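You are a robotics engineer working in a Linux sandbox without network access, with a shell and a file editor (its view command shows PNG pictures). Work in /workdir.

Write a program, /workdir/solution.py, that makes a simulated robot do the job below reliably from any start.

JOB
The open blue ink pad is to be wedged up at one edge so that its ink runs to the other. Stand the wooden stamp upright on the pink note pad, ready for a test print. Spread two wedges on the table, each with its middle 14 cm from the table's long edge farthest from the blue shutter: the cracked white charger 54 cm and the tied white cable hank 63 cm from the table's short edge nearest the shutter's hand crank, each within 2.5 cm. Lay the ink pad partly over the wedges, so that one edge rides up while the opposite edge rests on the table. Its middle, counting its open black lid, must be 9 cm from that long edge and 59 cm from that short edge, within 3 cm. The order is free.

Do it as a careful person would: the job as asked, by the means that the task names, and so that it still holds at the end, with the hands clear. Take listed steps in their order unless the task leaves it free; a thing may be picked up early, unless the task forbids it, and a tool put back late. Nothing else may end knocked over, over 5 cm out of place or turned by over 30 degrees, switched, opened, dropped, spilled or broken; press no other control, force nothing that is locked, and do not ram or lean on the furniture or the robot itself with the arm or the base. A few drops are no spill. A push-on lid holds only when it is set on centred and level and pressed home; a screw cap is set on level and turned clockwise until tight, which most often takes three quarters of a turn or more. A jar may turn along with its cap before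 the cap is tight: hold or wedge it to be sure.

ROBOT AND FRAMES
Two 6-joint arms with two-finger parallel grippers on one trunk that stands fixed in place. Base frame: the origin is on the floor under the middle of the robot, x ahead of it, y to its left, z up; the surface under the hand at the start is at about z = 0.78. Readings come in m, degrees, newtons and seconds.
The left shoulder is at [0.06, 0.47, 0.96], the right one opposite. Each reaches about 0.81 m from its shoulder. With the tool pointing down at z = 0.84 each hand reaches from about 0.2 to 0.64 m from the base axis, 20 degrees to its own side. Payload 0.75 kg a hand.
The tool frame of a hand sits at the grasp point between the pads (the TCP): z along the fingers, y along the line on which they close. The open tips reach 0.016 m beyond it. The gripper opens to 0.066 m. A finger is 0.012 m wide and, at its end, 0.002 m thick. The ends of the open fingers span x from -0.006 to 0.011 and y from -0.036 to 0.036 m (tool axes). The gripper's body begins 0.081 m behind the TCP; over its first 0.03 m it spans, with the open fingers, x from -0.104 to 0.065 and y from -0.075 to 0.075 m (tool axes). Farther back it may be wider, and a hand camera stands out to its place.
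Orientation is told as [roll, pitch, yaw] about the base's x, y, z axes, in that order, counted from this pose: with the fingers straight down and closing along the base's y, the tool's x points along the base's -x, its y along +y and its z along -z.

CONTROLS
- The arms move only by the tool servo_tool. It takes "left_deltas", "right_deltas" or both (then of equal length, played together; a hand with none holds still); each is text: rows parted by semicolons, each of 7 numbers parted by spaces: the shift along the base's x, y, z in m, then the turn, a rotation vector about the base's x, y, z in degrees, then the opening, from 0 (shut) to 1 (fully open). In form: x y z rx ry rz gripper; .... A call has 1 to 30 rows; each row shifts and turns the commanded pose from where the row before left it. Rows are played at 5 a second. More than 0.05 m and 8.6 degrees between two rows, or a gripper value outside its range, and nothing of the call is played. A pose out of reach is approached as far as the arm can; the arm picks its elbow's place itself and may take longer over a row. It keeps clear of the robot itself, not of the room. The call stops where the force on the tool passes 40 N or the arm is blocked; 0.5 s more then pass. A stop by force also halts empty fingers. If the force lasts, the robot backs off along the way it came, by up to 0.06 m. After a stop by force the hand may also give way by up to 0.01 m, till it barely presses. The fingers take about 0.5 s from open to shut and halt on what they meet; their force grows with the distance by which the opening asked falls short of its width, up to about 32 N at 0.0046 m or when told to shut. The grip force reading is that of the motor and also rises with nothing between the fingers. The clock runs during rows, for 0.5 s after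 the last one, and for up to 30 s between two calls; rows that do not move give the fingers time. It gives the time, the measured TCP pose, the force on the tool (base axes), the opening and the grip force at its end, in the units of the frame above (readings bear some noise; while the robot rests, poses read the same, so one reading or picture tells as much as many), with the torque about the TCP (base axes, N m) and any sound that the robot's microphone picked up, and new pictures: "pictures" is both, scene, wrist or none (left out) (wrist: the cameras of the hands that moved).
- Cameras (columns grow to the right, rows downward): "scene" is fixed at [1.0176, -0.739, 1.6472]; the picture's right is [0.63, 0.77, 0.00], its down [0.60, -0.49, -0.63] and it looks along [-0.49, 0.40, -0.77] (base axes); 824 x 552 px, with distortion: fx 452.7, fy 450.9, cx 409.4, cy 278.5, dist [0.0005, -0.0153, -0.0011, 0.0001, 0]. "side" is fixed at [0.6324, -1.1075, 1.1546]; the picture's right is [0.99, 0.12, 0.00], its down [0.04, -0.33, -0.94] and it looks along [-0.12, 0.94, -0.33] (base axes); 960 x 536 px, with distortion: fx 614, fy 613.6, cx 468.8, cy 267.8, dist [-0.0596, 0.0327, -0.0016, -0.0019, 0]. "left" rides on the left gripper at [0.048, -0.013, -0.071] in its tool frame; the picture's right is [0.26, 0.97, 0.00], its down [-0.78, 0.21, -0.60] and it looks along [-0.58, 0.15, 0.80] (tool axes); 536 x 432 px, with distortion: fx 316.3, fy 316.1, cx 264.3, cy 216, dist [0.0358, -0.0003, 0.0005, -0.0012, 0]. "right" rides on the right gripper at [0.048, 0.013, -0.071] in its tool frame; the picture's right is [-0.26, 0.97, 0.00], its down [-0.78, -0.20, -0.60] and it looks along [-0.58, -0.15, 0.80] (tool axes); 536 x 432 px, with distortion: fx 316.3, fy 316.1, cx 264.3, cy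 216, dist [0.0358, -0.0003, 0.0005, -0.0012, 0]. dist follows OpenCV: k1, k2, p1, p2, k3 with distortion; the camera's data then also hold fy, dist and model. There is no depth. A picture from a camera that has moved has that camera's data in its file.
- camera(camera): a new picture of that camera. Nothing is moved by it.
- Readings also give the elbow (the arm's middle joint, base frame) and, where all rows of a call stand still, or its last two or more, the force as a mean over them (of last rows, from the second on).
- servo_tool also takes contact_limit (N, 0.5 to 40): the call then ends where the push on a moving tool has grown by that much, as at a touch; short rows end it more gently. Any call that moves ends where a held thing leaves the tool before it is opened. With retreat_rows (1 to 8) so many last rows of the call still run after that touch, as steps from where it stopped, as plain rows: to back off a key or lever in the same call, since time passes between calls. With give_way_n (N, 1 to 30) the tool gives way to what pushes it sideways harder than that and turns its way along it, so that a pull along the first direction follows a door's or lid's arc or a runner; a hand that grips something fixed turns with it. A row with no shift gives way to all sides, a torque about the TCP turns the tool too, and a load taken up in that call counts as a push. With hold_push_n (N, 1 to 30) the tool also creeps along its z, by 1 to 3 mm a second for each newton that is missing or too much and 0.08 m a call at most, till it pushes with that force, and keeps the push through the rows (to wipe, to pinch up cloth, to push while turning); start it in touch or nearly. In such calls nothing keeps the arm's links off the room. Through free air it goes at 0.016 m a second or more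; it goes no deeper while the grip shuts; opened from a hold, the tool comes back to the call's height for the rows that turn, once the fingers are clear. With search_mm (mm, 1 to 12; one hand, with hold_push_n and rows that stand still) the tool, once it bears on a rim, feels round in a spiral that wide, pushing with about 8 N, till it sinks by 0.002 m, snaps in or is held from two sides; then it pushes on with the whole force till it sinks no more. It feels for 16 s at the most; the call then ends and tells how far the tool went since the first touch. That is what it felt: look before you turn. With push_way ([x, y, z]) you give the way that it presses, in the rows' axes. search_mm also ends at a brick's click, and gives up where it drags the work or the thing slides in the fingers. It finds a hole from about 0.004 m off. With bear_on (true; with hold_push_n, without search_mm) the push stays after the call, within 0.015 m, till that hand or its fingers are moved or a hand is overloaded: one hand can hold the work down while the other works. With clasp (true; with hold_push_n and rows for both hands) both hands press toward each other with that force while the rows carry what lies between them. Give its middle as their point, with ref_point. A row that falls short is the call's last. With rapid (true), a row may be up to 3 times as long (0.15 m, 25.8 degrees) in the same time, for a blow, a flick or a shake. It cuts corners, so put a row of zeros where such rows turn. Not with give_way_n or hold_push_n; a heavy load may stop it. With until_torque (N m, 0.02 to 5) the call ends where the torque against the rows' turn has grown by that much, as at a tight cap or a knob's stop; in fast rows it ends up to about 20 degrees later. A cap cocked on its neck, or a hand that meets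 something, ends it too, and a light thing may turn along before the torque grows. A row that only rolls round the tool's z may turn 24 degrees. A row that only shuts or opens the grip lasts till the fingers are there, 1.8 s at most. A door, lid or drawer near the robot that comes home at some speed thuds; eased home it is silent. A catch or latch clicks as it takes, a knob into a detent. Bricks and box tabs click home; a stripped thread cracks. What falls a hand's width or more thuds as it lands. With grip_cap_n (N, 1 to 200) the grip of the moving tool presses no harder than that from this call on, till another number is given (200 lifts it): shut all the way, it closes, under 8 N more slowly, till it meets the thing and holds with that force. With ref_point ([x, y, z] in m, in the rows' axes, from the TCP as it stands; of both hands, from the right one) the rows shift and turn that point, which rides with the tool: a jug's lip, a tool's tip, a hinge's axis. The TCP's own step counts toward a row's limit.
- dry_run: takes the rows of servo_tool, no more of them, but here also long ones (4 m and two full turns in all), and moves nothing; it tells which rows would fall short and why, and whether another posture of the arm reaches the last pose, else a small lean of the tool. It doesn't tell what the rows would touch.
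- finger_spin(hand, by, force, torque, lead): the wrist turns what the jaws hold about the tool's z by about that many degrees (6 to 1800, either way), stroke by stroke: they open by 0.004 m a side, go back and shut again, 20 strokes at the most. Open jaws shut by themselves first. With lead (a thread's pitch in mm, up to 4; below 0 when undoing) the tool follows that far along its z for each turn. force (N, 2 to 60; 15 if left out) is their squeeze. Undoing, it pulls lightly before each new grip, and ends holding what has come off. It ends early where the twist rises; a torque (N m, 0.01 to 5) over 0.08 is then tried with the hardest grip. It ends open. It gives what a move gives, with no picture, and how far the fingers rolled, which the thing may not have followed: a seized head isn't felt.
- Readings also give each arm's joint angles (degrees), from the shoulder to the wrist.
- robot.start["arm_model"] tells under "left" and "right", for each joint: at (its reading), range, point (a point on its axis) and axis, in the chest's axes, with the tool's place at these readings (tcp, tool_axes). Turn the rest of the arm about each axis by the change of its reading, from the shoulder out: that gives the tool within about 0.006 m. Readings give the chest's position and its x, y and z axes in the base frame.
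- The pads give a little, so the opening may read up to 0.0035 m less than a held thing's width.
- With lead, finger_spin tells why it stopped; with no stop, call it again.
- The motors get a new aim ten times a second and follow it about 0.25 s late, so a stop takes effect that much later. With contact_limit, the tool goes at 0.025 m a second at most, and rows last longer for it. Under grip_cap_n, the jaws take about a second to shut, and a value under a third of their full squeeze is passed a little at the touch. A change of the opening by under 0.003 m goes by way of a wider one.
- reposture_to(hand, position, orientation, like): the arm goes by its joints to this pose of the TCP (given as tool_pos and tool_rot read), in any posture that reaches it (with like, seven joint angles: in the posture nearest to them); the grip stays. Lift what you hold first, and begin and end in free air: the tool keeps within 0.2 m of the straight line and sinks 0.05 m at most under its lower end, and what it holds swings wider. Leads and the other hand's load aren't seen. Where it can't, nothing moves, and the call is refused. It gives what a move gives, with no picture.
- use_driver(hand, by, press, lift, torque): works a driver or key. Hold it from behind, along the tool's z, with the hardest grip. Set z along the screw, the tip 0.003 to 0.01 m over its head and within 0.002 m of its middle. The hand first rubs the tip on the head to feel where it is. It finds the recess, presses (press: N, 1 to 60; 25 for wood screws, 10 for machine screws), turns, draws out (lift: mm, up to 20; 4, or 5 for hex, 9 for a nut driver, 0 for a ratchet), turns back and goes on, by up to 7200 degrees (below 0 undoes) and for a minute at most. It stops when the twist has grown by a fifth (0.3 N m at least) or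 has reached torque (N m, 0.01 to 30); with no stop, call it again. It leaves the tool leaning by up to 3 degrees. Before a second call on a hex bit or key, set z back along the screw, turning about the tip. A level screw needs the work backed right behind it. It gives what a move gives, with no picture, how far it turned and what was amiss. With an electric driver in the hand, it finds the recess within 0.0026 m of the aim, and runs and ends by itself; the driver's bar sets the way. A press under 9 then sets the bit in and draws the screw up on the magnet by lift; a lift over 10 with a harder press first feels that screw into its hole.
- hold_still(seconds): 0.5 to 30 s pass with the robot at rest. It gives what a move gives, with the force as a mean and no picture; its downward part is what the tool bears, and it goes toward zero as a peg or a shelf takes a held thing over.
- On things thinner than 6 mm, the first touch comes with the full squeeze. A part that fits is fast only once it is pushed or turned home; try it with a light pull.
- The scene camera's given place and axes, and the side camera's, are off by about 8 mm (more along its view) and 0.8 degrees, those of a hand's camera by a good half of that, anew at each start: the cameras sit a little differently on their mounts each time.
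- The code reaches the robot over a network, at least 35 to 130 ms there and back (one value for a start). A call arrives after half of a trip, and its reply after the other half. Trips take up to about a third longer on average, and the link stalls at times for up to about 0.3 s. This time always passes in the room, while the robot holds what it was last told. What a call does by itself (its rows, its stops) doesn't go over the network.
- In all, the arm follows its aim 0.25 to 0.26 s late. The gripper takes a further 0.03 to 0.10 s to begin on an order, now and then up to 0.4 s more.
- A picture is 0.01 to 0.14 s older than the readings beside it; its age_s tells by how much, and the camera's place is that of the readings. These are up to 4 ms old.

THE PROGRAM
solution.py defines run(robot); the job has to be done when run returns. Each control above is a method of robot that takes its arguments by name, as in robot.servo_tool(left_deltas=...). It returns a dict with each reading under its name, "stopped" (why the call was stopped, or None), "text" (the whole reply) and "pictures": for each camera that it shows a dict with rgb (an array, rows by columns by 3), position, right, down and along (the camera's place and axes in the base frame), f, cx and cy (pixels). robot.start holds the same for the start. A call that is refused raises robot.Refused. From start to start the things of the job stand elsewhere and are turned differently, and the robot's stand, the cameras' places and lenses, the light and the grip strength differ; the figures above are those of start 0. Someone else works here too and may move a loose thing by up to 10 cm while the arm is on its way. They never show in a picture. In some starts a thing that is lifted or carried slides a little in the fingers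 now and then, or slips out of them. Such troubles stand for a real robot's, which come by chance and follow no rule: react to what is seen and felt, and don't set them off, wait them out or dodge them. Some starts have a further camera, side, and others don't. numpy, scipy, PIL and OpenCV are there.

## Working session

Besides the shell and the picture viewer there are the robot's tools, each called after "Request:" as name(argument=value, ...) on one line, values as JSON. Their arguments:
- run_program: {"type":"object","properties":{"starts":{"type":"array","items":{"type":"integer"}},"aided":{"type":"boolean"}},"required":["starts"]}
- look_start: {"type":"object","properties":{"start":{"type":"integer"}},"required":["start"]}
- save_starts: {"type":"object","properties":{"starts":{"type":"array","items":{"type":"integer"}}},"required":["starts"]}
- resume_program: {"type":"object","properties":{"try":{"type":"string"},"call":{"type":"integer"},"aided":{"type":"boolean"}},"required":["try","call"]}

Start 0 reads:
time_s: 0.0
left_tool_pos: [0.3354, 0.114, 0.9769]
left_tool_rot: [0.5, 0.3, 0.0]
left_ft_force: [0.0, 0.6, -0.3]
left_wrist_torque: [0.04, 0.02, -0.01]
left_opening: 0.0661
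left_finger_force: 0.1
left_joint angles: [52.3, 19.4, 0.0, 79.5, 0.0, 81.8, 52.3]
left_elbow: [0.1535, 0.3485, 1.2249]
right_tool_pos: [0.3257, -0.1402, 1.0504]
right_tool_rot: [-0.3, 0.3, 0.0]
right_ft_force: [-0.1, 0.6, 0.1]
right_wrist_torque: [0.03, -0.03, 0.0]
right_opening: 0.0659
right_finger_force: 0.1
right_joint angles: [51.1, 12.9, 0.0, 75.0, 0.1, 92.5, 51.0]
right_elbow: [0.1393, -0.3741, 1.2344]
chest position: [-0.0, 0.0, 0.96]
chest axes: [[1.0, 0.0, 0.0], [0.0, 1.0, 0.0], [0.0, 0.0, 1.0]]
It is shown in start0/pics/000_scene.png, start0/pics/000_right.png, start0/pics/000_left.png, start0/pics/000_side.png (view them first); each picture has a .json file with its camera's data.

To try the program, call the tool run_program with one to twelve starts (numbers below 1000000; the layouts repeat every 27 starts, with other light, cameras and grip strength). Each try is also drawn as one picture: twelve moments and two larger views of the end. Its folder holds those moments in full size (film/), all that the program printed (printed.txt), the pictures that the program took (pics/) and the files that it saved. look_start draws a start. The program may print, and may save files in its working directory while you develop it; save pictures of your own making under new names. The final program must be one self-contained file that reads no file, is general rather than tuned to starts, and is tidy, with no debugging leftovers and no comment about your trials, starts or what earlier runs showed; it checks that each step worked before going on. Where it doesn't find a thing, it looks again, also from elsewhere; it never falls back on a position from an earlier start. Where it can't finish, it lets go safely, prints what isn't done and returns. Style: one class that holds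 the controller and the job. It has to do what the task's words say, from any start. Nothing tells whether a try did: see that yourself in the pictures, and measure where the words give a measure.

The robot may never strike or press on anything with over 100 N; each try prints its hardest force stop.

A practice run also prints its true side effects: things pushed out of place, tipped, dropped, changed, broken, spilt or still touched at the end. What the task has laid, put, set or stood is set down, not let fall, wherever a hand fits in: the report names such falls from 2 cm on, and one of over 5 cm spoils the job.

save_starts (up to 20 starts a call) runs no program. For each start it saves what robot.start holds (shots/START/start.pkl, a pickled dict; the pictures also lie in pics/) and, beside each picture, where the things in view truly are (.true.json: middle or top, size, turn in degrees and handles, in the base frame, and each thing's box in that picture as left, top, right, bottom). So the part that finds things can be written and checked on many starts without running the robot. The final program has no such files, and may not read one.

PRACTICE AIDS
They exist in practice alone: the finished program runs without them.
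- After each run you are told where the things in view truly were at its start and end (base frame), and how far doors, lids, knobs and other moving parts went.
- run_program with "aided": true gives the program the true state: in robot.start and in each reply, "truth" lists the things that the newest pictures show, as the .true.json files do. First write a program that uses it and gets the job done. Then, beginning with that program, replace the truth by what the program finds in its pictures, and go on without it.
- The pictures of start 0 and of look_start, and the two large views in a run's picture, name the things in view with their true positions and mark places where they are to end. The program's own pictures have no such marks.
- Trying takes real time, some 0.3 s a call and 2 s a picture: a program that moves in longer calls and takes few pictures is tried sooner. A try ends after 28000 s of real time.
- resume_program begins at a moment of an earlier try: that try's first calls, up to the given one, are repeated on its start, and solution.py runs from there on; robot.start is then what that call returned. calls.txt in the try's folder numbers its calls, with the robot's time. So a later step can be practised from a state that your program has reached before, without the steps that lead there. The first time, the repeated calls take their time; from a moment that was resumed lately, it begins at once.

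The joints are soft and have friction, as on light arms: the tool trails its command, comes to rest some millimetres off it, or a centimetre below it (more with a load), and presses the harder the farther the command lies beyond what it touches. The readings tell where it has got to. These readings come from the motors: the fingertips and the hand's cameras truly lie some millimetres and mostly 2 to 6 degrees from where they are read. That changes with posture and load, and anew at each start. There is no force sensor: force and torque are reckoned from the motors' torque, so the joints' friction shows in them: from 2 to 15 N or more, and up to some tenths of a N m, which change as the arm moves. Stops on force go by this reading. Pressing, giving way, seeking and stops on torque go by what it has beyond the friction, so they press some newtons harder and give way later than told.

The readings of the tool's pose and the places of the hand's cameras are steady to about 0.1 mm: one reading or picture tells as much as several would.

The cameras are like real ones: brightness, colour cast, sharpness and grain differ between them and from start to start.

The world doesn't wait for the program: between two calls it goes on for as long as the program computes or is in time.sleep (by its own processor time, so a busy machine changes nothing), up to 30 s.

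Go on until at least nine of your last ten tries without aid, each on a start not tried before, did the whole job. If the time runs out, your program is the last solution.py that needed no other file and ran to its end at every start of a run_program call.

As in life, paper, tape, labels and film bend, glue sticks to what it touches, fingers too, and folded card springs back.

```bash
cd /workdir; ls -laR . | head -50; nproc; free -g; python3 -c "import numpy, scipy, cv2, PIL; print(numpy.__version__, scipy.__version__, cv2.__version__, PIL.__version__)"; python3 --version; pip list 2>/dev/null
```

```text
.:
total 16
drwxr-xr-x  4 agent agent 4096 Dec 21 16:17 .
drwxr-xr-x 22 root  root  4096 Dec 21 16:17 ..
drwxr-xr-x  2 agent agent 4096 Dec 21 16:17 pics
drwxr-xr-x  3 agent agent 4096 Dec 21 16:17 start0

./pics:
total 8
drwxr-xr-x 2 agent agent 4096 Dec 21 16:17 .
drwxr-xr-x 4 agent agent 4096 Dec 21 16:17 ..

./start0:
total 12
drwxr-xr-x 3 agent agent 4096 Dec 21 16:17 .
drwxr-xr-x 4 agent agent 4096 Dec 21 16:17 ..
drwxr-xr-x 2 agent agent 4096 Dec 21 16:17 pics

./start0/pics:
total 1760
drwxr-xr-x 2 agent agent   4096 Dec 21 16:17 .
drwxr-xr-x 3 agent agent   4096 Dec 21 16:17 ..
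-rw-r--r-- 1 agent agent    277 Jan  1  1970 000_left.json
-rw-r--r-- 1 agent agent 271032 Jan  1  1970 000_left.png
-rw-r--r-- 1 agent agent    278 Jan  1  1970 000_right.json
-rw-r--r-- 1 agent agent 289358 Jan  1  1970 000_right.png
-rw-r--r-- 1 agent agent    276 Jan  1  1970 000_scene.json
-rw-r--r-- 1 agent agent 581318 Jan  1  1970 000_scene.png
-rw-r--r-- 1 agent agent    277 Jan  1  1970 000_side.json
-rw-r--r-- 1 agent agent 629492 Jan  1  1970 000_side.png
2
               total        used        free      shared  buff/cache   available
Mem:               3           0           3           0           0           3
Swap:              0           0           0
2.3.5 1.16.1 4.12.0 12.3.0
Python 3.13.15
```

View /workdir/start0/pics/000_scene.png

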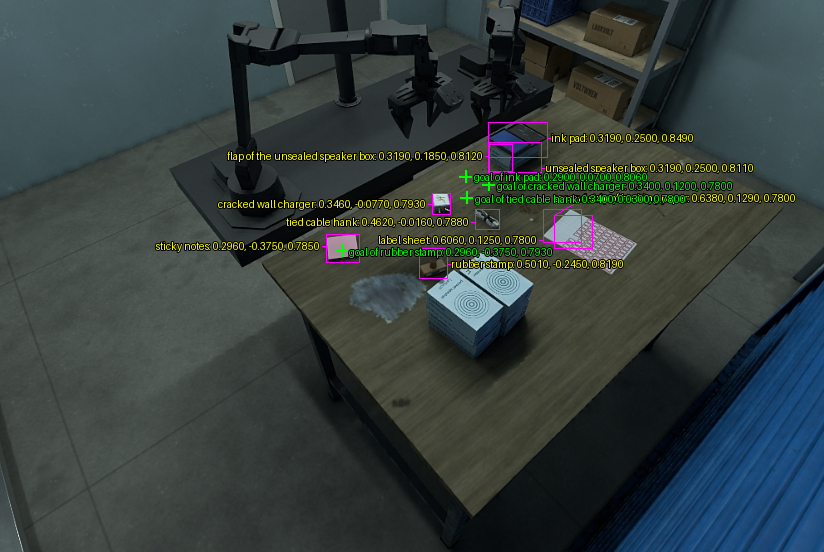

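View /workdir/start0/pics/000_side.png

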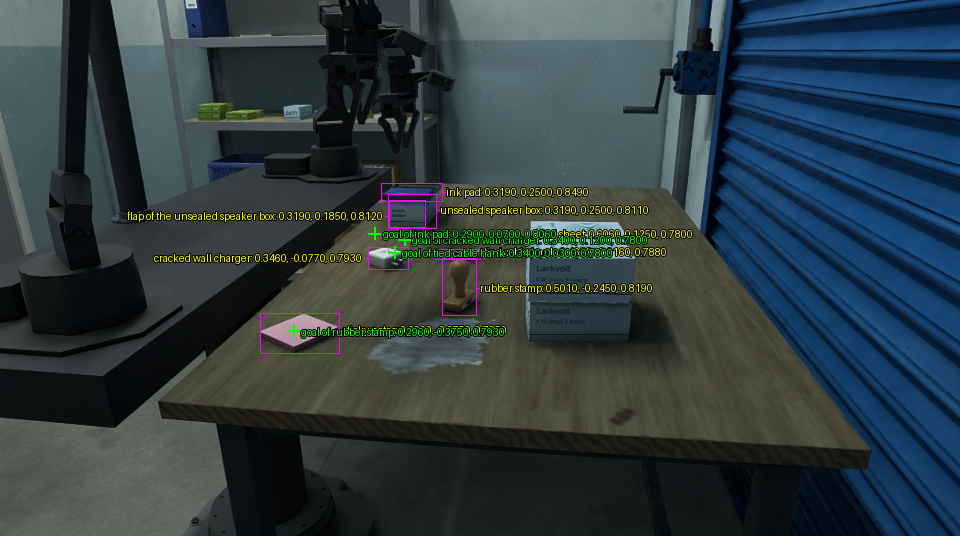

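View /workdir/start0/pics/000_left.png

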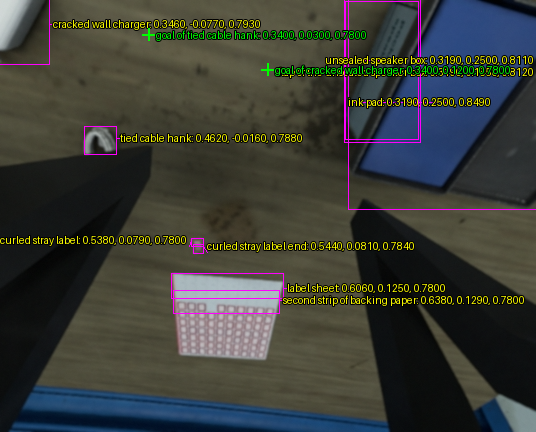

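View /workdir/start0/pics/000_right.png

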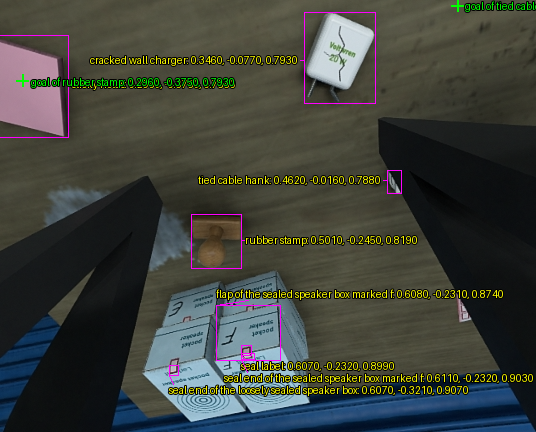

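Request:
save_starts(starts=[0,1,2,3,4,5,6,7,8,9,10,11,12,13,14,15,16,17,18,19])

```text
shots/0: start.pkl, pics/000_scene.true.json, pics/000_right.true.json, pics/000_left.true.json, pics/000_side.true.json
shots/1: start.pkl, pics/000_scene.true.json, pics/000_right.true.json, pics/000_left.true.json, pics/000_side.true.json
shots/2: start.pkl, pics/000_scene.true.json, pics/000_right.true.json, pics/000_left.true.json, pics/000_side.true.json
shots/3: start.pkl, pics/000_scene.true.json, pics/000_right.true.json, pics/000_left.true.json, pics/000_side.true.json
shots/4: start.pkl, pics/000_scene.true.json, pics/000_right.true.json, pics/000_left.true.json, pics/000_side.true.json
shots/5: start.pkl, pics/000_scene.true.json, pics/000_right.true.json, pics/000_left.true.json, pics/000_side.true.json
shots/6: start.pkl, pics/000_scene.true.json, pics/000_right.true.json, pics/000_left.true.json, pics/000_side.true.json
shots/7: start.pkl, pics/000_scene.true.json, pics/000_right.true.json, pics/000_left.true.json, pics/000_side.true.json
shots/8: start.pkl, pics/000_scene.true.json, pics/000_right.true.json, pics/000_left.true.json, pics/000_side.true.json
shots/9: start.pkl, pics/000_scene.true.json, pics/000_right.true.json, pics/000_left.true.json, pics/000_side.true.json
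shots/10: start.pkl, pics/000_scene.true.json, pics/000_right.true.json, pics/000_left.true.json, pics/000_side.true.json
shots/11: start.pkl, pics/000_scene.true.json, pics/000_right.true.json, pics/000_left.true.json, pics/000_side.true.json
shots/12: start.pkl, pics/000_scene.true.json, pics/000_right.true.json, pics/000_left.true.json, pics/000_side.true.json
shots/13: start.pkl, pics/000_scene.true.json, pics/000_right.true.json, pics/000_left.true.json, pics/000_side.true.json
shots/14: start.pkl, pics/000_scene.true.json, pics/000_right.true.json, pics/000_left.true.json, pics/000_side.true.json
shots/15: start.pkl, pics/000_scene.true.json, pics/000_right.true.json, pics/000_left.true.json, pics/000_side.true.json
shots/16: start.pkl, pics/000_scene.true.json, pics/000_right.true.json, pics/000_left.true.json, pics/000_side.true.json
shots/17: start.pkl, pics/000_scene.true.json, pics/000_right.true.json, pics/000_left.true.json, pics/000_side.true.json
shots/18: start.pkl, pics/000_scene.true.json, pics/000_right.true.json, pics/000_left.true.json, pics/000_side.true.json
shots/19: start.pkl, pics/000_scene.true.json, pics/000_right.true.json, pics/000_left.true.json, pics/000_side.true.json
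```

```bash
cd /workdir; cat start0/pics/*.json; ls -R . | head -60
```

```text
{"position": [0.2878, 0.1014, 1.0482], "right": [-0.2563, 0.9666, 0.0118], "down": [0.7796, 0.1995, 0.5936], "along": [0.5714, 0.1613, -0.8046], "f": 316.3, "cx": 264.3, "cy": 216.0, "fy": 316.1, "dist": [0.0358, -0.0003, 0.0005, -0.0012, 0], "model": "radial", "age_s": 0.034}{"position": [0.2781, -0.1273, 1.121], "right": [0.256, 0.9666, -0.0056], "down": [0.7792, -0.2029, 0.5931], "along": [0.5722, -0.1562, -0.8052], "f": 316.3, "cx": 264.3, "cy": 216.0, "fy": 316.1, "dist": [0.0358, -0.0003, 0.0005, -0.0012, 0], "model": "radial", "age_s": 0.023}{"position": [1.0176, -0.739, 1.6472], "right": [0.6324, 0.7746, 0.0], "down": [0.6001, -0.4899, -0.6324], "along": [-0.4898, 0.3999, -0.7747], "f": 452.7, "cx": 409.4, "cy": 278.5, "fy": 450.9, "dist": [0.0005, -0.0153, -0.0011, 0.0001, 0], "model": "radial", "age_s": 0.055}{"position": [0.6324, -1.1075, 1.1546], "right": [0.9922, 0.1249, 0.0], "down": [0.0412, -0.3272, -0.9441], "along": [-0.118, 0.9367, -0.3298], "f": 614.0, "cx": 468.8, "cy": 267.8, "fy": 613.6, "dist": [-0.0596, 0.0327, -0.0016, -0.0019, 0], "model": "radial", "age_s": 0.066}.:
pics
shots
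start0

./pics:

./shots:
0
1
10
11
12
13
14
15
16
17
18
19
2
3
4
5
6
7
8
9

./shots/0:
pics
start.pkl

./shots/0/pics:
000_left.json
000_left.png
000_left.true.json
000_right.json
000_right.png
000_right.true.json
000_scene.json
000_scene.png
000_scene.true.json
000_side.json
000_side.png
000_side.true.json

./shots/1:
pics
start.pkl

./shots/1/pics:
000_left.json
000_left.png
000_left.true.json
000_right.json
000_right.png
000_right.true.json
000_scene.json
000_scene.png
```

Request:
save_starts(starts=[20,21,22,23,24,25,26,27,28,29,30,31,32,33,34,35,36,37,38,39])

```text
shots/20: start.pkl, pics/000_scene.true.json, pics/000_right.true.json, pics/000_left.true.json, pics/000_side.true.json
shots/21: start.pkl, pics/000_scene.true.json, pics/000_right.true.json, pics/000_left.true.json, pics/000_side.true.json
shots/22: start.pkl, pics/000_scene.true.json, pics/000_right.true.json, pics/000_left.true.json, pics/000_side.true.json
shots/23: start.pkl, pics/000_scene.true.json, pics/000_right.true.json, pics/000_left.true.json, pics/000_side.true.json
shots/24: start.pkl, pics/000_scene.true.json, pics/000_right.true.json, pics/000_left.true.json, pics/000_side.true.json
shots/25: start.pkl, pics/000_scene.true.json, pics/000_right.true.json, pics/000_left.true.json, pics/000_side.true.json
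shots/26: start.pkl, pics/000_scene.true.json, pics/000_right.true.json, pics/000_left.true.json, pics/000_side.true.json
shots/27: start.pkl, pics/000_scene.true.json, pics/000_right.true.json, pics/000_left.true.json, pics/000_side.true.json
shots/28: start.pkl, pics/000_scene.true.json, pics/000_right.true.json, pics/000_left.true.json, pics/000_side.true.json
shots/29: start.pkl, pics/000_scene.true.json, pics/000_right.true.json, pics/000_left.true.json, pics/000_side.true.json
shots/30: start.pkl, pics/000_scene.true.json, pics/000_right.true.json, pics/000_left.true.json, pics/000_side.true.json
shots/31: start.pkl, pics/000_scene.true.json, pics/000_right.true.json, pics/000_left.true.json, pics/000_side.true.json
shots/32: start.pkl, pics/000_scene.true.json, pics/000_right.true.json, pics/000_left.true.json, pics/000_side.true.json
shots/33: start.pkl, pics/000_scene.true.json, pics/000_right.true.json, pics/000_left.true.json, pics/000_side.true.json
shots/34: start.pkl, pics/000_scene.true.json, pics/000_right.true.json, pics/000_left.true.json, pics/000_side.true.json
shots/35: start.pkl, pics/000_scene.true.json, pics/000_right.true.json, pics/000_left.true.json, pics/000_side.true.json
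shots/36: start.pkl, pics/000_scene.true.json, pics/000_right.true.json, pics/000_left.true.json, pics/000_side.true.json
shots/37: start.pkl, pics/000_scene.true.json, pics/000_right.true.json, pics/000_left.true.json, pics/000_side.true.json
shots/38: start.pkl, pics/000_scene.true.json, pics/000_right.true.json, pics/000_left.true.json, pics/000_side.true.json
shots/39: start.pkl, pics/000_scene.true.json, pics/000_right.true.json, pics/000_left.true.json, pics/000_side.true.json
```

```bash
cd /workdir; cat shots/0/pics/000_scene.true.json; echo; python3 -c "
import pickle
d=pickle.load(open('shots/0/start.pkl','rb'))
for k,v in d.items():
    if k=='pictures':
        for c,p in v.items(): print(c,{a:(b if a!='rgb' else b.shape) for a,b in p.items()})
    else: print(k,repr(v))
"
```

```text
{"time_s": 0.0, "things": [{"name": "rubber stamp", "centre": [0.501, -0.245, 0.819], "size": [0.062, 0.032, 0.078], "yaw": 73.0, "tilt": 0, "foot_top_z": [0.78, 0.858], "handles": [[0.501, -0.245, 0.841]], "box": [419, 248, 447, 278]}, {"name": "sticky notes", "centre": [0.296, -0.375, 0.785], "size": [0.076, 0.076, 0.01], "yaw": -120.0, "tilt": 0, "foot_top_z": [0.78, 0.79], "box": [326, 234, 359, 262]}, {"name": "cracked wall charger", "centre": [0.346, -0.077, 0.793], "size": [0.046, 0.07, 0.026], "yaw": 57.0, "tilt": 0, "foot_top_z": [0.78, 0.806], "box": [432, 193, 450, 214]}, {"name": "packing table", "top": [0.58, 0.05, 0.78], "size": [1.16, 0.7], "yaw": -90.0}, {"name": "tied cable hank", "centre": [0.462, -0.016, 0.788], "size": [0.026, 0.088, 0.016], "yaw": -90.0, "tilt": 0, "foot_top_z": [0.78, 0.796], "box": [475, 209, 499, 229]}, {"name": "ink pad", "centre": [0.319, 0.25, 0.849], "size": [0.11, 0.144, 0.016], "yaw": 0.0, "tilt": 0, "foot_top_z": [0.841, 0.857],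 "box": [488, 122, 547, 157]}, {"name": "flap of the unsealed speaker box", "centre": [0.319, 0.185, 0.812], "handles": [[0.319, 0.183, 0.838]], "moves": "turns", "axis": [1.0, 0.0, 0.0], "pivot": [0.319, 0.184, 0.78], "now": 0.0, "shut_open": [0.0, 70.0], "box": [489, 144, 512, 171]}, {"name": "unsealed speaker box", "centre": [0.319, 0.25, 0.811], "size": [0.083, 0.133, 0.061], "yaw": 0.0, "tilt": 0, "foot_top_z": [0.78, 0.841], "box": [488, 142, 541, 172]}, {"name": "curled stray label", "centre": [0.538, 0.079, 0.78], "size": [0.012, 0.009, 0.0], "yaw": 115.0, "tilt": 0, "foot_top_z": [0.78, 0.78]}, {"name": "curled stray label end", "centre": [0.544, 0.081, 0.784], "moves": "turns", "axis": [-0.42, 0.91, 0.0], "pivot": [0.542, 0.08, 0.78], "now": -64.0, "shut_open": [0.0, 90.0]}, {"name": "seal label", "centre": [0.607, -0.232, 0.899], "size": [0.012, 0.009, 0.0], "yaw": 94.0, "tilt": 90, "foot_top_z": [0.894, 0.903]}, {"name": "label sheet", "centre": [0.606, 0.125, 0.78], "size": [0.14, 0.033, 0.0], "yaw": -83.0, "tilt": 0, "foot_top_z": [0.78, 0.78], "box": [543, 209, 581, 242]}, {"name": "seal end of the sealed speaker box marked f", "centre": [0.611, -0.232, 0.903], "moves": "turns", "axis": [-0.08, 1.0, 0.0], "pivot": [0.607, -0.232, 0.903], "now": 90.0, "shut_open": [0.0, 90.0]}, {"name": "flap of the sealed speaker box marked f", "centre": [0.608, -0.231, 0.874], "handles": [[0.607, -0.231, 0.9]], "moves": "turns", "axis": [0.08, -1.0, 0.0], "pivot": [0.607, -0.231, 0.842], "now": -0.0, "shut_open": [0.0, 70.0]}, {"name": "second strip of backing paper", "centre": [0.638, 0.129, 0.78], "moves": "turns", "axis": [0.13, -0.99, 0.0], "pivot": [0.622, 0.127, 0.78], "now": -4.0, "shut_open": [0.0, 100.0], "box": [554, 215, 592, 248]}, {"name": "seal end of the loosely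 sealed speaker box", "centre": [0.607, -0.321, 0.907], "moves": "turns", "axis": [-0.09, 1.0, 0.0], "pivot": [0.606, -0.321, 0.903], "now": 22.0, "shut_open": [0.0, 90.0]}]}
stopped None
text 'time_s: 0.0\nleft_tool_pos: [0.3354, 0.114, 0.9769]\nleft_tool_rot: [0.5, 0.3, 0.0]\nleft_ft_force: [0.0, 0.6, -0.3]\nleft_wrist_torque: [0.04, 0.02, -0.01]\nleft_opening: 0.0661\nleft_finger_force: 0.1\nleft_joint angles: [52.3, 19.4, 0.0, 79.5, 0.0, 81.8, 52.3]\nleft_elbow: [0.1535, 0.3485, 1.2249]\nright_tool_pos: [0.3257, -0.1402, 1.0504]\nright_tool_rot: [-0.3, 0.3, 0.0]\nright_ft_force: [-0.1, 0.6, 0.1]\nright_wrist_torque: [0.03, -0.03, 0.0]\nright_opening: 0.0659\nright_finger_force: 0.1\nright_joint angles: [51.1, 12.9, 0.0, 75.0, 0.1, 92.5, 51.0]\nright_elbow: [0.1393, -0.3741, 1.2344]\nchest position: [-0.0, 0.0, 0.96]\nchest axes: [[1.0, 0.0, 0.0], [0.0, 1.0, 0.0], [0.0, 0.0, 1.0]]'
time_s 0.0
left_tool_pos [0.3354, 0.114, 0.9769]
left_tool_rot [0.5, 0.3, 0.0]
left_ft_force [0.0, 0.6, -0.3]
left_wrist_torque [0.04, 0.02, -0.01]
left_opening 0.0661
left_finger_force 0.1
left_joint angles [52.3, 19.4, 0.0, 79.5, 0.0, 81.8, 52.3]
left_elbow [0.1535, 0.3485, 1.2249]
right_tool_pos [0.3257, -0.1402, 1.0504]
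right_tool_rot [-0.3, 0.3, 0.0]
right_ft_force [-0.1, 0.6, 0.1]
right_wrist_torque [0.03, -0.03, 0.0]
right_opening 0.0659
right_finger_force 0.1
right_joint angles [51.1, 12.9, 0.0, 75.0, 0.1, 92.5, 51.0]
right_elbow [0.1393, -0.3741, 1.2344]
chest position [-0.0, 0.0, 0.96]
chest axes [[1.0, 0.0, 0.0], [0.0, 1.0, 0.0], [0.0, 0.0, 1.0]]
scene {'position': array([ 1.0176, -0.739 ,  1.6472]), 'right': array([0.6324, 0.7746, 0.    ]), 'down': array([ 0.6001, -0.4899, -0.6324]), 'along': array([-0.4898,  0.3999, -0.7747]), 'f': 452.7, 'cx': 409.4, 'cy': 278.5, 'fy': 450.9, 'dist': array([ 0.0005, -0.0153, -0.0011,  0.0001,  0.    ]), 'model': 'radial', 'age_s': 0.055, 'rgb': (552, 824, 3)}
right {'position': array([ 0.2781, -0.1273,  1.121 ]), 'right': array([ 0.256 ,  0.9666, -0.0056]), 'down': array([ 0.7792, -0.2029,  0.5931]), 'along': array([ 0.5722, -0.1562, -0.8052]), 'f': 316.3, 'cx': 264.3, 'cy': 216.0, 'fy': 316.1, 'dist': array([ 0.0358, -0.0003,  0.0005, -0.0012,  0.    ]), 'model': 'radial', 'age_s': 0.023, 'rgb': (432, 536, 3)}
left {'position': array([0.2878, 0.1014, 1.0482]), 'right': array([-0.2563,  0.9666,  0.0118]), 'down': array([0.7796, 0.1995, 0.5936]), 'along': array([ 0.5714,  0.1613, -0.8046]), 'f': 316.3, 'cx': 264.3, 'cy': 216.0, 'fy': 316.1, 'dist': array([ 0.0358, -0.0003,  0.0005, -0.0012,  0.    ]), 'model': 'radial', 'age_s': 0.034, 'rgb': (432, 536, 3)}
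side {'position': array([ 0.6324, -1.1075,  1.1546]), 'right': array([0.9922, 0.1249, 0.    ]), 'down': array([ 0.0412, -0.3272, -0.9441]), 'along': array([-0.118 ,  0.9367, -0.3298]), 'f': 614.0, 'cx': 468.8, 'cy': 267.8, 'fy': 613.6, 'dist': array([-0.0596,  0.0327, -0.0016, -0.0019,  0.    ]), 'model': 'radial', 'age_s': 0.066, 'rgb': (536, 960, 3)}
arm_model {'left': {'at': [52.29, 19.41, 0.01, 79.49, -0.01, 81.76, 52.29], 'range': [[-175.0, 175.0], [-104.0, 70.0], [0.0, 0.0], [2.0, 178.0], [-175.0, 175.0], [-105.0, 126.0], [-175.0, 175.0]], 'point': [[0.06, 0.47, -0.048], [0.06, 0.47, 0.0], [0.06, 0.47, 0.0], [0.1553, 0.3467, 0.2632], [0.2762, 0.1904, 0.2322], [0.3366, 0.1122, 0.2168], [0.3359, 0.1132, 0.112]], 'axis': [[0.0, 0.0, -1.0], [0.7912, 0.6116, 0.0], [0.0, 0.0, 0.0], [0.7912, 0.6116, 0.0], [-0.6043, 0.7816, 0.1547], [0.7912, 0.6116, 0.0002], [0.0069, -0.0092, 0.9999]], 'slides': [False, False, False, False, False, False, False], 'tcp': [0.3353, 0.114, 0.017], 'tool_axes': [[-1.0, -0.0007, 0.0061], [-0.0006, 1.0, 0.0092], [-0.0061, 0.0092, -0.9999]]}, 'right': {'at': [51.11, 12.91, 0.0, 75.01, 0.08, 92.55, 51.03], 'range': [[-175.0, 175.0], [-104.0, 70.0], [0.0, 0.0], [2.0, 178.0], [-175.0, 175.0], [-105.0, 126.0], [-175.0, 175.0]], 'point': [[0.06, -0.47, -0.0481], [0.06, -0.47, 0.0], [0.06, -0.47, 0.0], [0.1385, -0.3726, 0.2791], [0.264, -0.2171, 0.2864], [0.3267, -0.1393, 0.29], [0.3261, -0.1399, 0.1853]], 'axis': [[0.0, 0.0, 1.0], [-0.7784, 0.6278, 0.0], [0.0, 0.0, 0.0], [-0.7784, 0.6278, 0.0], [0.6274, 0.7779, 0.0364], [-0.7784, 0.6278, 0.0015], [-0.0062, -0.0054, -1.0]], 'slides': [False, False, False, False, False, False, False], 'tcp': [0.3256, -0.1404, 0.0903], 'tool_axes': [[-1.0, -0.0007, 0.0054], [-0.0007, 1.0, -0.0054], [-0.0054, -0.0054, -1.0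]]}}
```

```bash
cd /workdir; cat > summ.py <<'E'
import json,pickle,glob,sys
for s in range(40):
    d=pickle.load(open(f'shots/{s}/start.pkl','rb'))
    T={}
    for f in glob.glob(f'shots/{s}/pics/*.true.json'):
        for t in json.load(open(f))['things']: T[t['name']]=t
    out=f'{s:2d} '
    t=T['packing table']; out+=f"tab {t['top']} {t['size']} {t['yaw']} |"
    for n in ['rubber stamp','sticky notes','cracked wall charger','tied cable hank','ink pad']:
        t=T.get(n)
        out+= f" {n.split()[-1]} {t['centre']} {t['yaw']:.0f} {t['tilt']}|" if t else f' {n} none|'
    print(out)
    print('    ', {c:(list(map(float,p['position'])),p['rgb'].shape[:2],p['f']) for c,p in d['pictures'].items() if c in('scene','side')}, d['left_tool_pos'],d['right_tool_pos'], d['chest position'])
E
python3 summ.py
```

```text
 0 tab [0.58, 0.05, 0.78] [1.16, 0.7] -90.0 | stamp [0.501, -0.245, 0.819] 73 0| notes [0.296, -0.375, 0.785] -120 0| charger [0.346, -0.077, 0.793] 57 0| hank [0.462, -0.016, 0.788] -90 0| pad [0.319, 0.25, 0.849] 0 0|
     {'scene': ([1.0176, -0.739, 1.6472], (552, 824), 452.7), 'side': ([0.6324, -1.1075, 1.1546], (536, 960), 614.0)} [0.3354, 0.114, 0.9769] [0.3257, -0.1402, 1.0504] [-0.0, 0.0, 0.96]
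 1 tab [0.68, 0.0, 0.78] [1.16, 0.7] -90.0 | stamp [0.609, -0.251, 0.819] 65 0| notes [0.456, -0.285, 0.785] -46 0| charger [0.536, -0.142, 0.793] -115 0| hank [0.587, 0.055, 0.788] -90 0| pad [0.5, 0.238, 0.849] 0 0|
     {'scene': ([1.0182, 0.6107, 1.7686], (552, 824), 613.2), 'side': ([1.1605, 0.8837, 1.248], (536, 960), 628.2)} [0.3378, 0.1077, 1.0252] [0.3034, -0.7383, 0.9859] [-0.0001, 0.0, 0.96]
 2 tab [0.68, 0.0, 0.78] [1.16, 0.7] -90.0 | stamp [0.644, -0.357, 0.819] -111 0| notes [0.433, -0.258, 0.785] -73 0| charger [0.465, -0.102, 0.793] -97 0| hank [0.592, -0.071, 0.788] -90 0| pad [0.441, 0.2, 0.849] 0 0|
     {'scene': ([0.4271, 0.888, 1.5551], (552, 824), 495.0), 'side': ([1.0255, -1.501, 1.2864], (536, 960), 688.8)} [0.2777, 0.0848, 1.0551] [0.2886, -0.7503, 0.9791] [-0.0001, 0.0001, 0.96]
 3 tab [0.58, 0.1, 0.78] [1.16, 0.7] -90.0 | stamp [0.355, -0.043, 0.819] -77 0| notes [0.277, -0.016, 0.785] 84 0| charger [0.582, 0.033, 0.793] -82 0| hank [0.529, 0.218, 0.788] -90 0| pad [0.4, 0.425, 0.849] 0 0|
     {'scene': ([0.8051, 0.7163, 1.9005], (552, 824), 661.7), 'side': ([0.8117, 1.1962, 1.2569], (536, 960), 688.8)} [0.362, 0.328, 1.031] [0.2877, -0.034, 1.0415] [0.0001, -0.0001, 0.9601]
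 4 tab [0.58, 0.1, 0.78] [1.16, 0.7] -90.0 | stamp [0.396, -0.242, 0.819] -136 0| notes [0.296, -0.229, 0.785] 168 0| charger [0.521, -0.065, 0.793] -83 0| hank [0.452, 0.12, 0.788] -90 0| pad [0.4, 0.4, 0.849] 0 0|
     {'scene': ([0.9452, -0.4324, 1.8936], (552, 824), 465.0), 'side': ([0.5883, -1.3888, 1.305], (536, 960), 688.8)} [0.3525, 0.2266, 1.0482] [0.2736, -0.0953, 1.0602] [-0.0001, 0.0002, 0.96]
 5 tab [0.68, 0.05, 0.78] [1.16, 0.7] -90.0 | stamp [0.504, -0.237, 0.819] -100 0| notes [0.454, -0.097, 0.785] -173 0| charger [0.571, -0.027, 0.793] -60 0| hank [0.568, -0.09, 0.788] -90 0| pad [0.5, 0.34, 0.849] 0 0|
     {'scene': ([0.96, -0.7343, 1.7463], (552, 824), 461.5), 'side': ([0.4092, 1.1936, 1.2031], (536, 960), 688.8)} [0.3967, 0.2289, 1.017] [0.381, -0.1713, 0.983] [-0.0001, 0.0001, 0.96]
 6 tab [0.68, 0.0, 0.78] [1.16, 0.7] -90.0 | stamp [0.546, -0.221, 0.819] -10 0| notes [0.342, -0.412, 0.785] -31 0| charger [0.409, -0.303, 0.793] -113 0| hank [0.465, -0.107, 0.788] -90 0| pad [0.443, 0.2, 0.849] 0 0|
     {'scene': ([1.0391, -0.6001, 1.8615], (552, 824), 438.7), 'side': ([1.0947, -0.9896, 1.361], (536, 960), 482.0)} [0.3482, 0.0648, 1.0129] [0.3557, -0.2207, 1.0668] [-0.0, -0.0, 0.9599]
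 7 tab [0.63, 0.05, 0.78] [1.16, 0.7] -90.0 | stamp [0.475, -0.358, 0.819] -94 0| notes [0.441, -0.126, 0.785] 106 0| charger [0.513, -0.241, 0.793] 85 0| hank [0.519, 0.02, 0.788] -90 0| pad [0.45, 0.295, 0.849] 0 0|
     {'scene': ([0.8406, 0.711, 1.8744], (552, 824), 610.0), 'side': ([0.2912, -1.0909, 1.1564], (536, 960), 641.5)} [0.2709, 0.1035, 1.0673] [0.3677, -0.199, 1.0012] [0.0003, -0.0, 0.96]
 8 tab [0.63, 0.0, 0.78] [1.16, 0.7] -90.0 | stamp [0.418, -0.384, 0.819] 81 0| notes [0.322, -0.292, 0.785] 9 0| charger [0.577, -0.072, 0.793] -180 0| hank [0.48, 0.033, 0.788] -90 0| pad [0.481, 0.2, 0.849] 0 0|
     {'scene': ([0.9768, 0.9503, 1.4984], (552, 824), 690.5), 'side': ([0.5981, -1.1601, 1.2014], (536, 960), 635.7)} [0.285, 0.0537, 1.0704] [0.3417, -0.2419, 1.082] [0.0001, 0.0001, 0.9601]
 9 tab [0.68, 0.05, 0.78] [1.16, 0.7] -90.0 | stamp [0.491, -0.326, 0.819] 130 0| notes [0.37, -0.252, 0.785] 21 0| charger [0.526, -0.106, 0.793] -98 0| hank [0.584, 0.004, 0.788] -90 0| pad [0.449, 0.25, 0.849] 0 0|
     {'scene': ([1.134, -0.781, 1.5865], (552, 824), 472.1), 'side': ([0.2279, -1.0568, 1.2153], (536, 960), 615.3)} [0.3288, 0.132, 1.0168] [0.3156, -0.1603, 1.0472] [-0.0002, -0.0, 0.9599]
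10 tab [0.63, 0.0, 0.78] [1.16, 0.7] -90.0 | stamp [0.558, -0.453, 0.819] -109 0| notes [0.409, -0.399, 0.785] 62 0| charger [0.656, -0.169, 0.793] 19 0| hank [0.468, -0.079, 0.788] -90 0| pad [0.493, 0.2, 0.849] 0 0|
     {'scene': ([0.9989, 0.5568, 1.8763], (552, 824), 648.9), 'side': ([0.4669, -1.1357, 1.2681], (536, 960), 658.2)} [0.3474, 0.0662, 0.979] [0.3309, -0.2552, 1.0761] [0.0001, -0.0001, 0.96]
11 tab [0.63, 0.05, 0.78] [1.16, 0.7] -90.0 | stamp [0.439, -0.114, 0.819] 139 0| notes [0.3, -0.24, 0.785] -28 0| charger [0.531, 0.013, 0.793] 127 0| hank [0.351, -0.024, 0.788] -90 0| pad [0.45, 0.292, 0.849] 0 0|
     {'scene': ([1.0954, -0.4378, 1.8668], (552, 824), 454.5), 'side': ([0.7272, 1.1459, 1.3755], (536, 960), 688.8)} [0.3206, 0.15, 1.0471] [0.3349, -0.1146, 1.0205] [-0.0, -0.0001, 0.96]
12 tab [0.63, 0.05, 0.78] [1.16, 0.7] -90.0 | stamp [0.518, -0.332, 0.819] -27 0| notes [0.364, -0.378, 0.785] 121 0| charger [0.401, -0.144, 0.793] -118 0| hank [0.539, -0.122, 0.788] -90 0| pad [0.373, 0.235, 0.849] 0 0|
     {'scene': ([0.9345, -0.6355, 1.8201], (552, 824), 429.6), 'side': ([0.4529, -1.1086, 1.1757], (536, 960), 597.9)} [0.2789, 0.0807, 1.0676] [0.3148, -0.1631, 1.0775] [-0.0001, -0.0, 0.96]
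13 tab [0.63, 0.0, 0.78] [1.16, 0.7] -90.0 | stamp [0.599, -0.317, 0.819] 96 0| notes [0.373, -0.25, 0.785] 151 0| charger [0.508, -0.09, 0.793] 113 0| hank [0.61, -0.037, 0.788] -90 0| pad [0.45, 0.243, 0.849] 0 0|
     {'scene': ([0.5989, 1.0037, 1.5668], (552, 824), 605.6), 'side': ([0.6488, -1.0987, 1.3718], (536, 960), 615.6)} [0.2787, 0.08, 1.0509] [0.3847, -0.2335, 0.9983] [0.0002, -0.0001, 0.9601]
14 tab [0.58, 0.05, 0.78] [1.16, 0.7] -90.0 | stamp [0.492, -0.348, 0.819] 8 0| notes [0.35, -0.3, 0.785] 167 0| charger [0.473, -0.168, 0.793] 6 0| hank [0.369, -0.102, 0.788] -90 0| pad [0.439, 0.25, 0.849] 0 0|
     {'scene': ([1.0292, -0.7354, 2.1409], (552, 824), 588.6), 'side': ([0.313, 1.1624, 1.3099], (536, 960), 609.1)} [0.3473, 0.0689, 1.008] [0.3184, -0.1551, 1.0428] [-0.0001, 0.0001, 0.9599]
15 tab [0.68, 0.05, 0.78] [1.16, 0.7] -90.0 | stamp [0.513, -0.161, 0.819] -67 0| notes [0.354, -0.339, 0.785] 18 0| charger [0.6, -0.272, 0.793] -33 0| hank [0.541, -0.069, 0.788] -90 0| pad [0.423, 0.25, 0.849] 0 0|
     {'scene': ([1.1559, 0.8185, 1.6424], (552, 824), 637.9), 'side': ([0.2313, -1.44, 1.1846], (536, 960), 688.8)} [0.3443, 0.0834, 0.9861] [0.3162, -0.1599, 1.0547] [0.0001, 0.0, 0.9599]
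16 tab [0.63, 0.05, 0.78] [1.16, 0.7] -90.0 | stamp [0.602, -0.338, 0.819] -136 0| notes [0.371, -0.383, 0.785] -83 0| charger [0.352, -0.189, 0.793] -7 0| hank [0.548, -0.019, 0.788] -90 0| pad [0.413, 0.25, 0.849] 0 0|
     {'scene': ([1.0854, 0.6297, 1.8145], (552, 824), 626.9), 'side': ([0.9494, 1.0903, 1.3305], (536, 960), 688.8)} [0.349, 0.0605, 1.0035] [0.4, -0.2537, 1.0094] [0.0001, 0.0, 0.96]
17 tab [0.63, 0.05, 0.78] [1.16, 0.7] -90.0 | stamp [0.61, -0.33, 0.819] 115 0| notes [0.419, -0.154, 0.785] -78 0| charger [0.553, -0.011, 0.793] -180 0| hank [0.49, 0.075, 0.788] -90 0| pad [0.45, 0.303, 0.849] 0 0|
     {'scene': ([1.1056, -0.7152, 1.7154], (552, 824), 485.8), 'side': ([0.8644, 1.006, 1.355], (536, 960), 621.5)} [0.3619, 0.2095, 0.9774] [0.3328, -0.7125, 1.0685] [-0.0001, 0.0001, 0.9601]
18 tab [0.63, -0.05, 0.78] [1.16, 0.7] -90.0 | stamp [0.555, -0.351, 0.819] -124 0| notes [0.402, -0.332, 0.785] -28 0| charger [0.652, -0.152, 0.793] -142 0| hank [0.511, 0.081, 0.788] -90 0| pad [0.45, 0.258, 0.849] 0 0|
     {'scene': ([1.1077, 0.5484, 1.7872], (552, 824), 625.9), 'side': ([0.2218, -1.124, 1.3305], (536, 960), 651.1)} [0.3432, 0.0859, 0.99] [0.3435, -0.2381, 1.0804] [0.0, -0.0001, 0.9599]
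19 tab [0.58, 0.1, 0.78] [1.16, 0.7] -90.0 | stamp [0.494, -0.29, 0.819] 132 0| notes [0.341, -0.185, 0.785] 111 0| charger [0.487, -0.103, 0.793] -98 0| hank [0.519, 0.045, 0.788] -90 0| pad [0.444, 0.3, 0.849] 0 0|
     {'scene': ([0.7697, -0.8066, 1.6496], (552, 824), 505.6), 'side': ([0.2001, 1.5277, 1.4306], (536, 960), 688.8)} [0.3619, 0.2091, 0.9973] [0.3401, -0.0985, 1.0372] [-0.0001, 0.0, 0.96]
20 tab [0.63, 0.0, 0.78] [1.16, 0.7] -90.0 | stamp [0.49, -0.203, 0.819] 9 0| notes [0.414, -0.377, 0.785] -103 0| charger [0.668, -0.136, 0.793] 108 0| hank [0.422, -0.108, 0.788] -90 0| pad [0.509, 0.214, 0.849] 0 0|
     {'scene': ([0.6041, 0.691, 1.8988], (552, 824), 519.1), 'side': ([0.5867, 1.132, 1.2879], (536, 960), 664.8)} [0.2788, 0.0793, 1.0855] [0.3072, -0.1767, 1.066] [0.0001, -0.0, 0.96]
21 tab [0.68, 0.05, 0.78] [1.16, 0.7] -90.0 | stamp [0.516, -0.316, 0.819] 147 0| notes [0.378, -0.299, 0.785] -5 0| charger [0.499, -0.17, 0.793] -149 0| hank [0.51, -0.081, 0.788] -90 0| pad [0.381, 0.25, 0.849] 0 0|
     {'scene': ([0.9739, -0.6518, 1.8146], (552, 824), 434.5), 'side': ([1.123, 0.9983, 1.4084], (536, 960), 688.8)} [0.3389, 0.1021, 0.9937] [0.3929, -0.2323, 0.9968] [0.0, 0.0, 0.96]
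22 tab [0.58, 0.05, 0.78] [1.16, 0.7] -90.0 | stamp [0.476, -0.224, 0.819] 54 0| notes [0.351, -0.259, 0.785] -90 0| charger [0.477, -0.097, 0.793] 9 0| hank [0.463, -0.026, 0.788] -90 0| pad [0.319, 0.25, 0.849] 0 0|
     {'scene': ([0.7338, 0.8354, 1.7916], (552, 824), 604.6), 'side': ([0.4176, -1.0793, 1.2973], (536, 960), 665.7)} [0.3191, 0.1543, 1.0348] [0.3213, -0.1485, 1.0229] [-0.0001, 0.0, 0.9599]
23 tab [0.58, 0.05, 0.78] [1.16, 0.7] -90.0 | stamp [0.488, -0.289, 0.819] -31 0| notes [0.342, -0.34, 0.785] -76 0| charger [0.506, 0.004, 0.793] 10 0| hank [0.593, 0.021, 0.788] -90 0| pad [0.4, 0.307, 0.849] 0 0|
     {'scene': ([0.8966, 0.9686, 1.5663], (552, 824), 703.3), 'side': ([0.7773, -1.0129, 1.3788], (536, 960), 521.9)} [0.3806, 0.1732, 0.9992] [0.365, -0.2024, 1.0004] [-0.0002, 0.0, 0.9601]
24 tab [0.63, 0.05, 0.78] [1.16, 0.7] -90.0 | stamp [0.525, -0.27, 0.819] 83 0| notes [0.373, -0.274, 0.785] -17 0| charger [0.502, -0.151, 0.793] 133 0| hank [0.629, -0.098, 0.788] -90 0| pad [0.532, 0.25, 0.849] 0 0|
     {'scene': ([1.1073, -0.4682, 1.8392], (552, 824), 450.5), 'side': ([0.3001, 1.1735, 1.2376], (536, 960), 656.9)} [0.3317, 0.1248, 0.9931] [0.362, -0.2092, 1.0003] [-0.0001, 0.0, 0.96]
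25 tab [0.68, 0.05, 0.78] [1.16, 0.7] -90.0 | stamp [0.51, -0.259, 0.819] -67 0| notes [0.376, -0.382, 0.785] -146 0| charger [0.507, -0.105, 0.793] 68 0| hank [0.353, -0.065, 0.788] -90 0| pad [0.386, 0.25, 0.849] 0 0|
     {'scene': ([0.9536, 0.7108, 1.854], (552, 824), 613.6), 'side': ([0.9784, -1.3336, 1.4853], (536, 960), 688.8)} [0.2775, 0.0857, 1.0805] [0.42, -0.257, 0.9893] [0.0001, -0.0001, 0.96]
26 tab [0.63, 0.05, 0.78] [1.16, 0.7] -90.0 | stamp [0.592, -0.215, 0.819] 137 0| notes [0.416, -0.195, 0.785] -125 0| charger [0.569, -0.018, 0.793] 69 0| hank [0.518, 0.124, 0.788] -90 0| pad [0.45, 0.358, 0.849] 0 0|
     {'scene': ([0.9942, -0.9023, 1.57], (552, 824), 485.7), 'side': ([0.7818, 1.0908, 1.1328], (536, 960), 688.8)} [0.3599, 0.2126, 1.0158] [0.3429, -0.6984, 1.0229] [0.0001, -0.0002, 0.9601]
27 tab [0.58, 0.05, 0.78] [1.16, 0.7] -90.0 | stamp [0.501, -0.245, 0.819] 73 0| notes [0.296, -0.375, 0.785] -120 0| charger [0.345, -0.077, 0.793] 56 0| hank [0.462, -0.016, 0.788] -90 0| pad [0.319, 0.25, 0.849] 0 0|
     {'scene': ([0.8885, -0.6983, 1.7663], (552, 824), 437.7), 'side': ([0.7361, -1.0953, 1.1226], (536, 960), 650.3)} [0.3375, 0.1071, 0.9874] [0.3594, -0.2148, 1.049] [-0.0, -0.0001, 0.96]
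28 tab [0.68, 0.0, 0.78] [1.16, 0.7] -90.0 | stamp [0.609, -0.251, 0.819] 65 0| notes [0.456, -0.285, 0.785] -46 0| charger [0.536, -0.142, 0.793] -115 0| hank [0.587, 0.055, 0.788] -90 0| pad [0.5, 0.238, 0.849] 0 0|
     {'scene': ([1.114, 0.7894, 1.6485], (552, 824), 651.8), 'side': ([0.4251, -1.1505, 1.1816], (536, 960), 655.0)} [0.2763, 0.0897, 1.0721] [0.3511, -0.2274, 1.0587] [0.0, -0.0001, 0.96]
29 tab [0.68, 0.0, 0.78] [1.16, 0.7] -90.0 | stamp [0.644, -0.357, 0.819] -111 0| notes [0.433, -0.258, 0.785] -73 0| charger [0.465, -0.102, 0.793] -97 0| hank [0.592, -0.071, 0.788] -90 0| pad [0.441, 0.2, 0.849] 0 0|
     {'scene': ([0.8879, -0.7682, 1.79], (552, 824), 457.3), 'side': ([0.5936, 1.162, 1.1757], (536, 960), 688.8)} [0.332, 0.1248, 1.039] [0.3473, -0.2334, 1.0762] [-0.0001, 0.0, 0.9601]
30 tab [0.58, 0.1, 0.78] [1.16, 0.7] -90.0 | stamp [0.355, -0.043, 0.819] -77 0| notes [0.277, -0.016, 0.785] 84 0| charger [0.582, 0.033, 0.793] -82 0| hank [0.529, 0.218, 0.788] -90 0| pad [0.4, 0.425, 0.849] 0 0|
     {'scene': ([0.8231, 0.9791, 1.6606], (552, 824), 724.0), 'side': ([0.3192, -1.0548, 1.1644], (536, 960), 647.4)} [0.3201, 0.2702, 1.0833] [0.3511, -0.041, 0.9824] [0.0, -0.0001, 0.96]
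31 tab [0.58, 0.1, 0.78] [1.16, 0.7] -90.0 | stamp [0.396, -0.242, 0.819] -136 0| notes [0.296, -0.229, 0.785] 168 0| charger [0.521, -0.065, 0.793] -83 0| hank [0.452, 0.12, 0.788] -90 0| pad [0.4, 0.4, 0.849] 0 0|
     {'scene': ([1.0565, -0.3089, 1.8943], (552, 824), 456.8), 'side': ([0.518, -1.0052, 1.3694], (536, 960), 643.3)} [0.4398, 0.3016, 1.0287] [0.3339, -0.1164, 1.0301] [0.0, -0.0001, 0.9599]
32 tab [0.68, 0.05, 0.78] [1.16, 0.7] -90.0 | stamp [0.504, -0.237, 0.819] -100 0| notes [0.454, -0.097, 0.785] -172 0| charger [0.571, -0.026, 0.793] -60 0| hank [0.568, -0.09, 0.788] -90 0| pad [0.5, 0.34, 0.849] 0 0|
     {'scene': ([0.5662, -0.826, 1.7383], (552, 824), 656.8), 'side': ([0.8568, 1.1413, 1.3177], (536, 960), 688.8)} [0.3751, 0.1852, 1.0159] [0.3152, -0.1614, 1.0429] [0.0001, 0.0001, 0.9599]
33 tab [0.68, 0.0, 0.78] [1.16, 0.7] -90.0 | stamp [0.546, -0.221, 0.819] -10 0| notes [0.342, -0.412, 0.785] -31 0| charger [0.409, -0.303, 0.793] -113 0| hank [0.465, -0.107, 0.788] -90 0| pad [0.443, 0.2, 0.849] 0 0|
     {'scene': ([0.7944, -0.8215, 1.7809], (552, 824), 463.8), 'side': ([0.9678, 1.0608, 1.3254], (536, 960), 688.8)} [0.3436, 0.0867, 1.0136] [0.3267, -0.2615, 1.0657] [0.0001, -0.0001, 0.9601]
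34 tab [0.63, 0.05, 0.78] [1.16, 0.7] -90.0 | stamp [0.475, -0.358, 0.819] -94 0| notes [0.441, -0.126, 0.785] 106 0| charger [0.513, -0.241, 0.793] 85 0| hank [0.519, 0.02, 0.788] -90 0| pad [0.45, 0.295, 0.849] 0 0|
     {'scene': ([1.099, -0.5184, 1.814], (552, 824), 453.8), 'side': ([0.7237, -1.0307, 1.3912], (536, 960), 573.3)} [0.3241, 0.1433, 1.0623] [0.3181, -0.1561, 1.0548] [0.0, 0.0001, 0.9601]
35 tab [0.63, 0.0, 0.78] [1.16, 0.7] -90.0 | stamp [0.418, -0.384, 0.819] 81 0| notes [0.322, -0.292, 0.785] 9 0| charger [0.577, -0.072, 0.793] -180 0| hank [0.48, 0.033, 0.788] -90 0| pad [0.481, 0.2, 0.849] 0 0|
     {'scene': ([1.097, -0.8266, 1.5802], (552, 824), 473.5), 'side': ([-0.1153, -0.9425, 1.2817], (536, 960), 669.9)} [0.345, 0.0813, 1.0309] [0.3548, -0.2213, 0.9962] [-0.0001, -0.0002, 0.96]
36 tab [0.68, 0.05, 0.78] [1.16, 0.7] -90.0 | stamp [0.491, -0.326, 0.819] 130 0| notes [0.37, -0.252, 0.785] 21 0| charger [0.526, -0.106, 0.793] -98 0| hank [0.584, 0.004, 0.788] -90 0| pad [0.449, 0.25, 0.849] 0 0|
     {'scene': ([0.609, 0.9912, 1.6694], (552, 824), 560.7), 'side': ([0.6532, -1.0734, 1.331], (536, 960), 645.8)} [0.3396, 0.101, 1.009] [0.2677, -0.1102, 1.0655] [0.0001, 0.0002, 0.9599]
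37 tab [0.63, 0.0, 0.78] [1.16, 0.7] -90.0 | stamp [0.558, -0.453, 0.819] -109 0| notes [0.409, -0.399, 0.785] 62 0| charger [0.656, -0.169, 0.793] 19 0| hank [0.468, -0.079, 0.788] -90 0| pad [0.493, 0.2, 0.849] 0 0|
     {'scene': ([1.0683, -0.7813, 1.6544], (552, 824), 457.1), 'side': ([0.2616, -1.1028, 1.2713], (536, 960), 654.3)} [0.3437, 0.0863, 1.0355] [0.4427, -0.2873, 1.0007] [-0.0001, 0.0, 0.96]
38 tab [0.63, 0.05, 0.78] [1.16, 0.7] -90.0 | stamp [0.439, -0.114, 0.819] 139 0| notes [0.3, -0.24, 0.785] -28 0| charger [0.531, 0.013, 0.793] 127 0| hank [0.351, -0.024, 0.788] -90 0| pad [0.45, 0.292, 0.849] 0 0|
     {'scene': ([0.9632, -0.6607, 1.7935], (552, 824), 438.0), 'side': ([0.7721, -1.0941, 1.1896], (536, 960), 655.1)} [0.3306, 0.1264, 1.0075] [0.3259, -0.1394, 1.0558] [0.0, 0.0, 0.9599]
39 tab [0.63, 0.05, 0.78] [1.16, 0.7] -90.0 | stamp [0.518, -0.332, 0.819] -27 0| notes [0.364, -0.378, 0.785] 121 0| charger [0.401, -0.144, 0.793] -118 0| hank [0.539, -0.122, 0.788] -90 0| pad [0.373, 0.235, 0.849] 0 0|
     {'scene': ([0.8707, 0.651, 1.9033], (552, 824), 605.8), 'side': ([0.2696, -1.0879, 1.137], (536, 960), 611.3)} [0.2851, 0.0551, 1.0617] [0.4327, -0.2997, 1.0085] [0.0, 0.0, 0.9601]
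```

```bash
cd /workdir; mkdir -p v; cat > mont.py <<'E'
import sys,cv2,numpy as np
def mont(files,cols,out,w=None,labels=None):
    ims=[cv2.imread(f) if isinstance(f,str) else f for f in files]
    if w: ims=[cv2.resize(i,(w,int(i.shape[0]*w/i.shape[1])),interpolation=cv2.INTER_AREA if w<i.shape[1] else cv2.INTER_CUBIC) for i in ims]
    H=max(i.shape[0] for i in ims);W=max(i.shape[1] for i in ims)
    rows=(len(ims)+cols-1)//cols
    M=np.zeros((rows*H,cols*W,3),np.uint8)
    for k,i in enumerate(ims):
        r,c=divmod(k,cols);M[r*H:r*H+i.shape[0],c*W:c*W+i.shape[1]]=i
        if labels: cv2.putText(M,str(labels[k]),(c*W+4,r*H+16),0,0.55,(0,255,255),1,cv2.LINE_AA)
    cv2.imwrite(out,M)
if __name__=='__main__':
    mont(sys.argv[4:],int(sys.argv[1]),sys.argv[3],int(sys.argv[2]),[f[-30:] for f in sys.argv[4:]])
E
python3 mont.py 3 660 v/a.png shots/{1,2,3,4,5,6,7,8,9}/pics/000_scene.png
```

```text
(no output)
```

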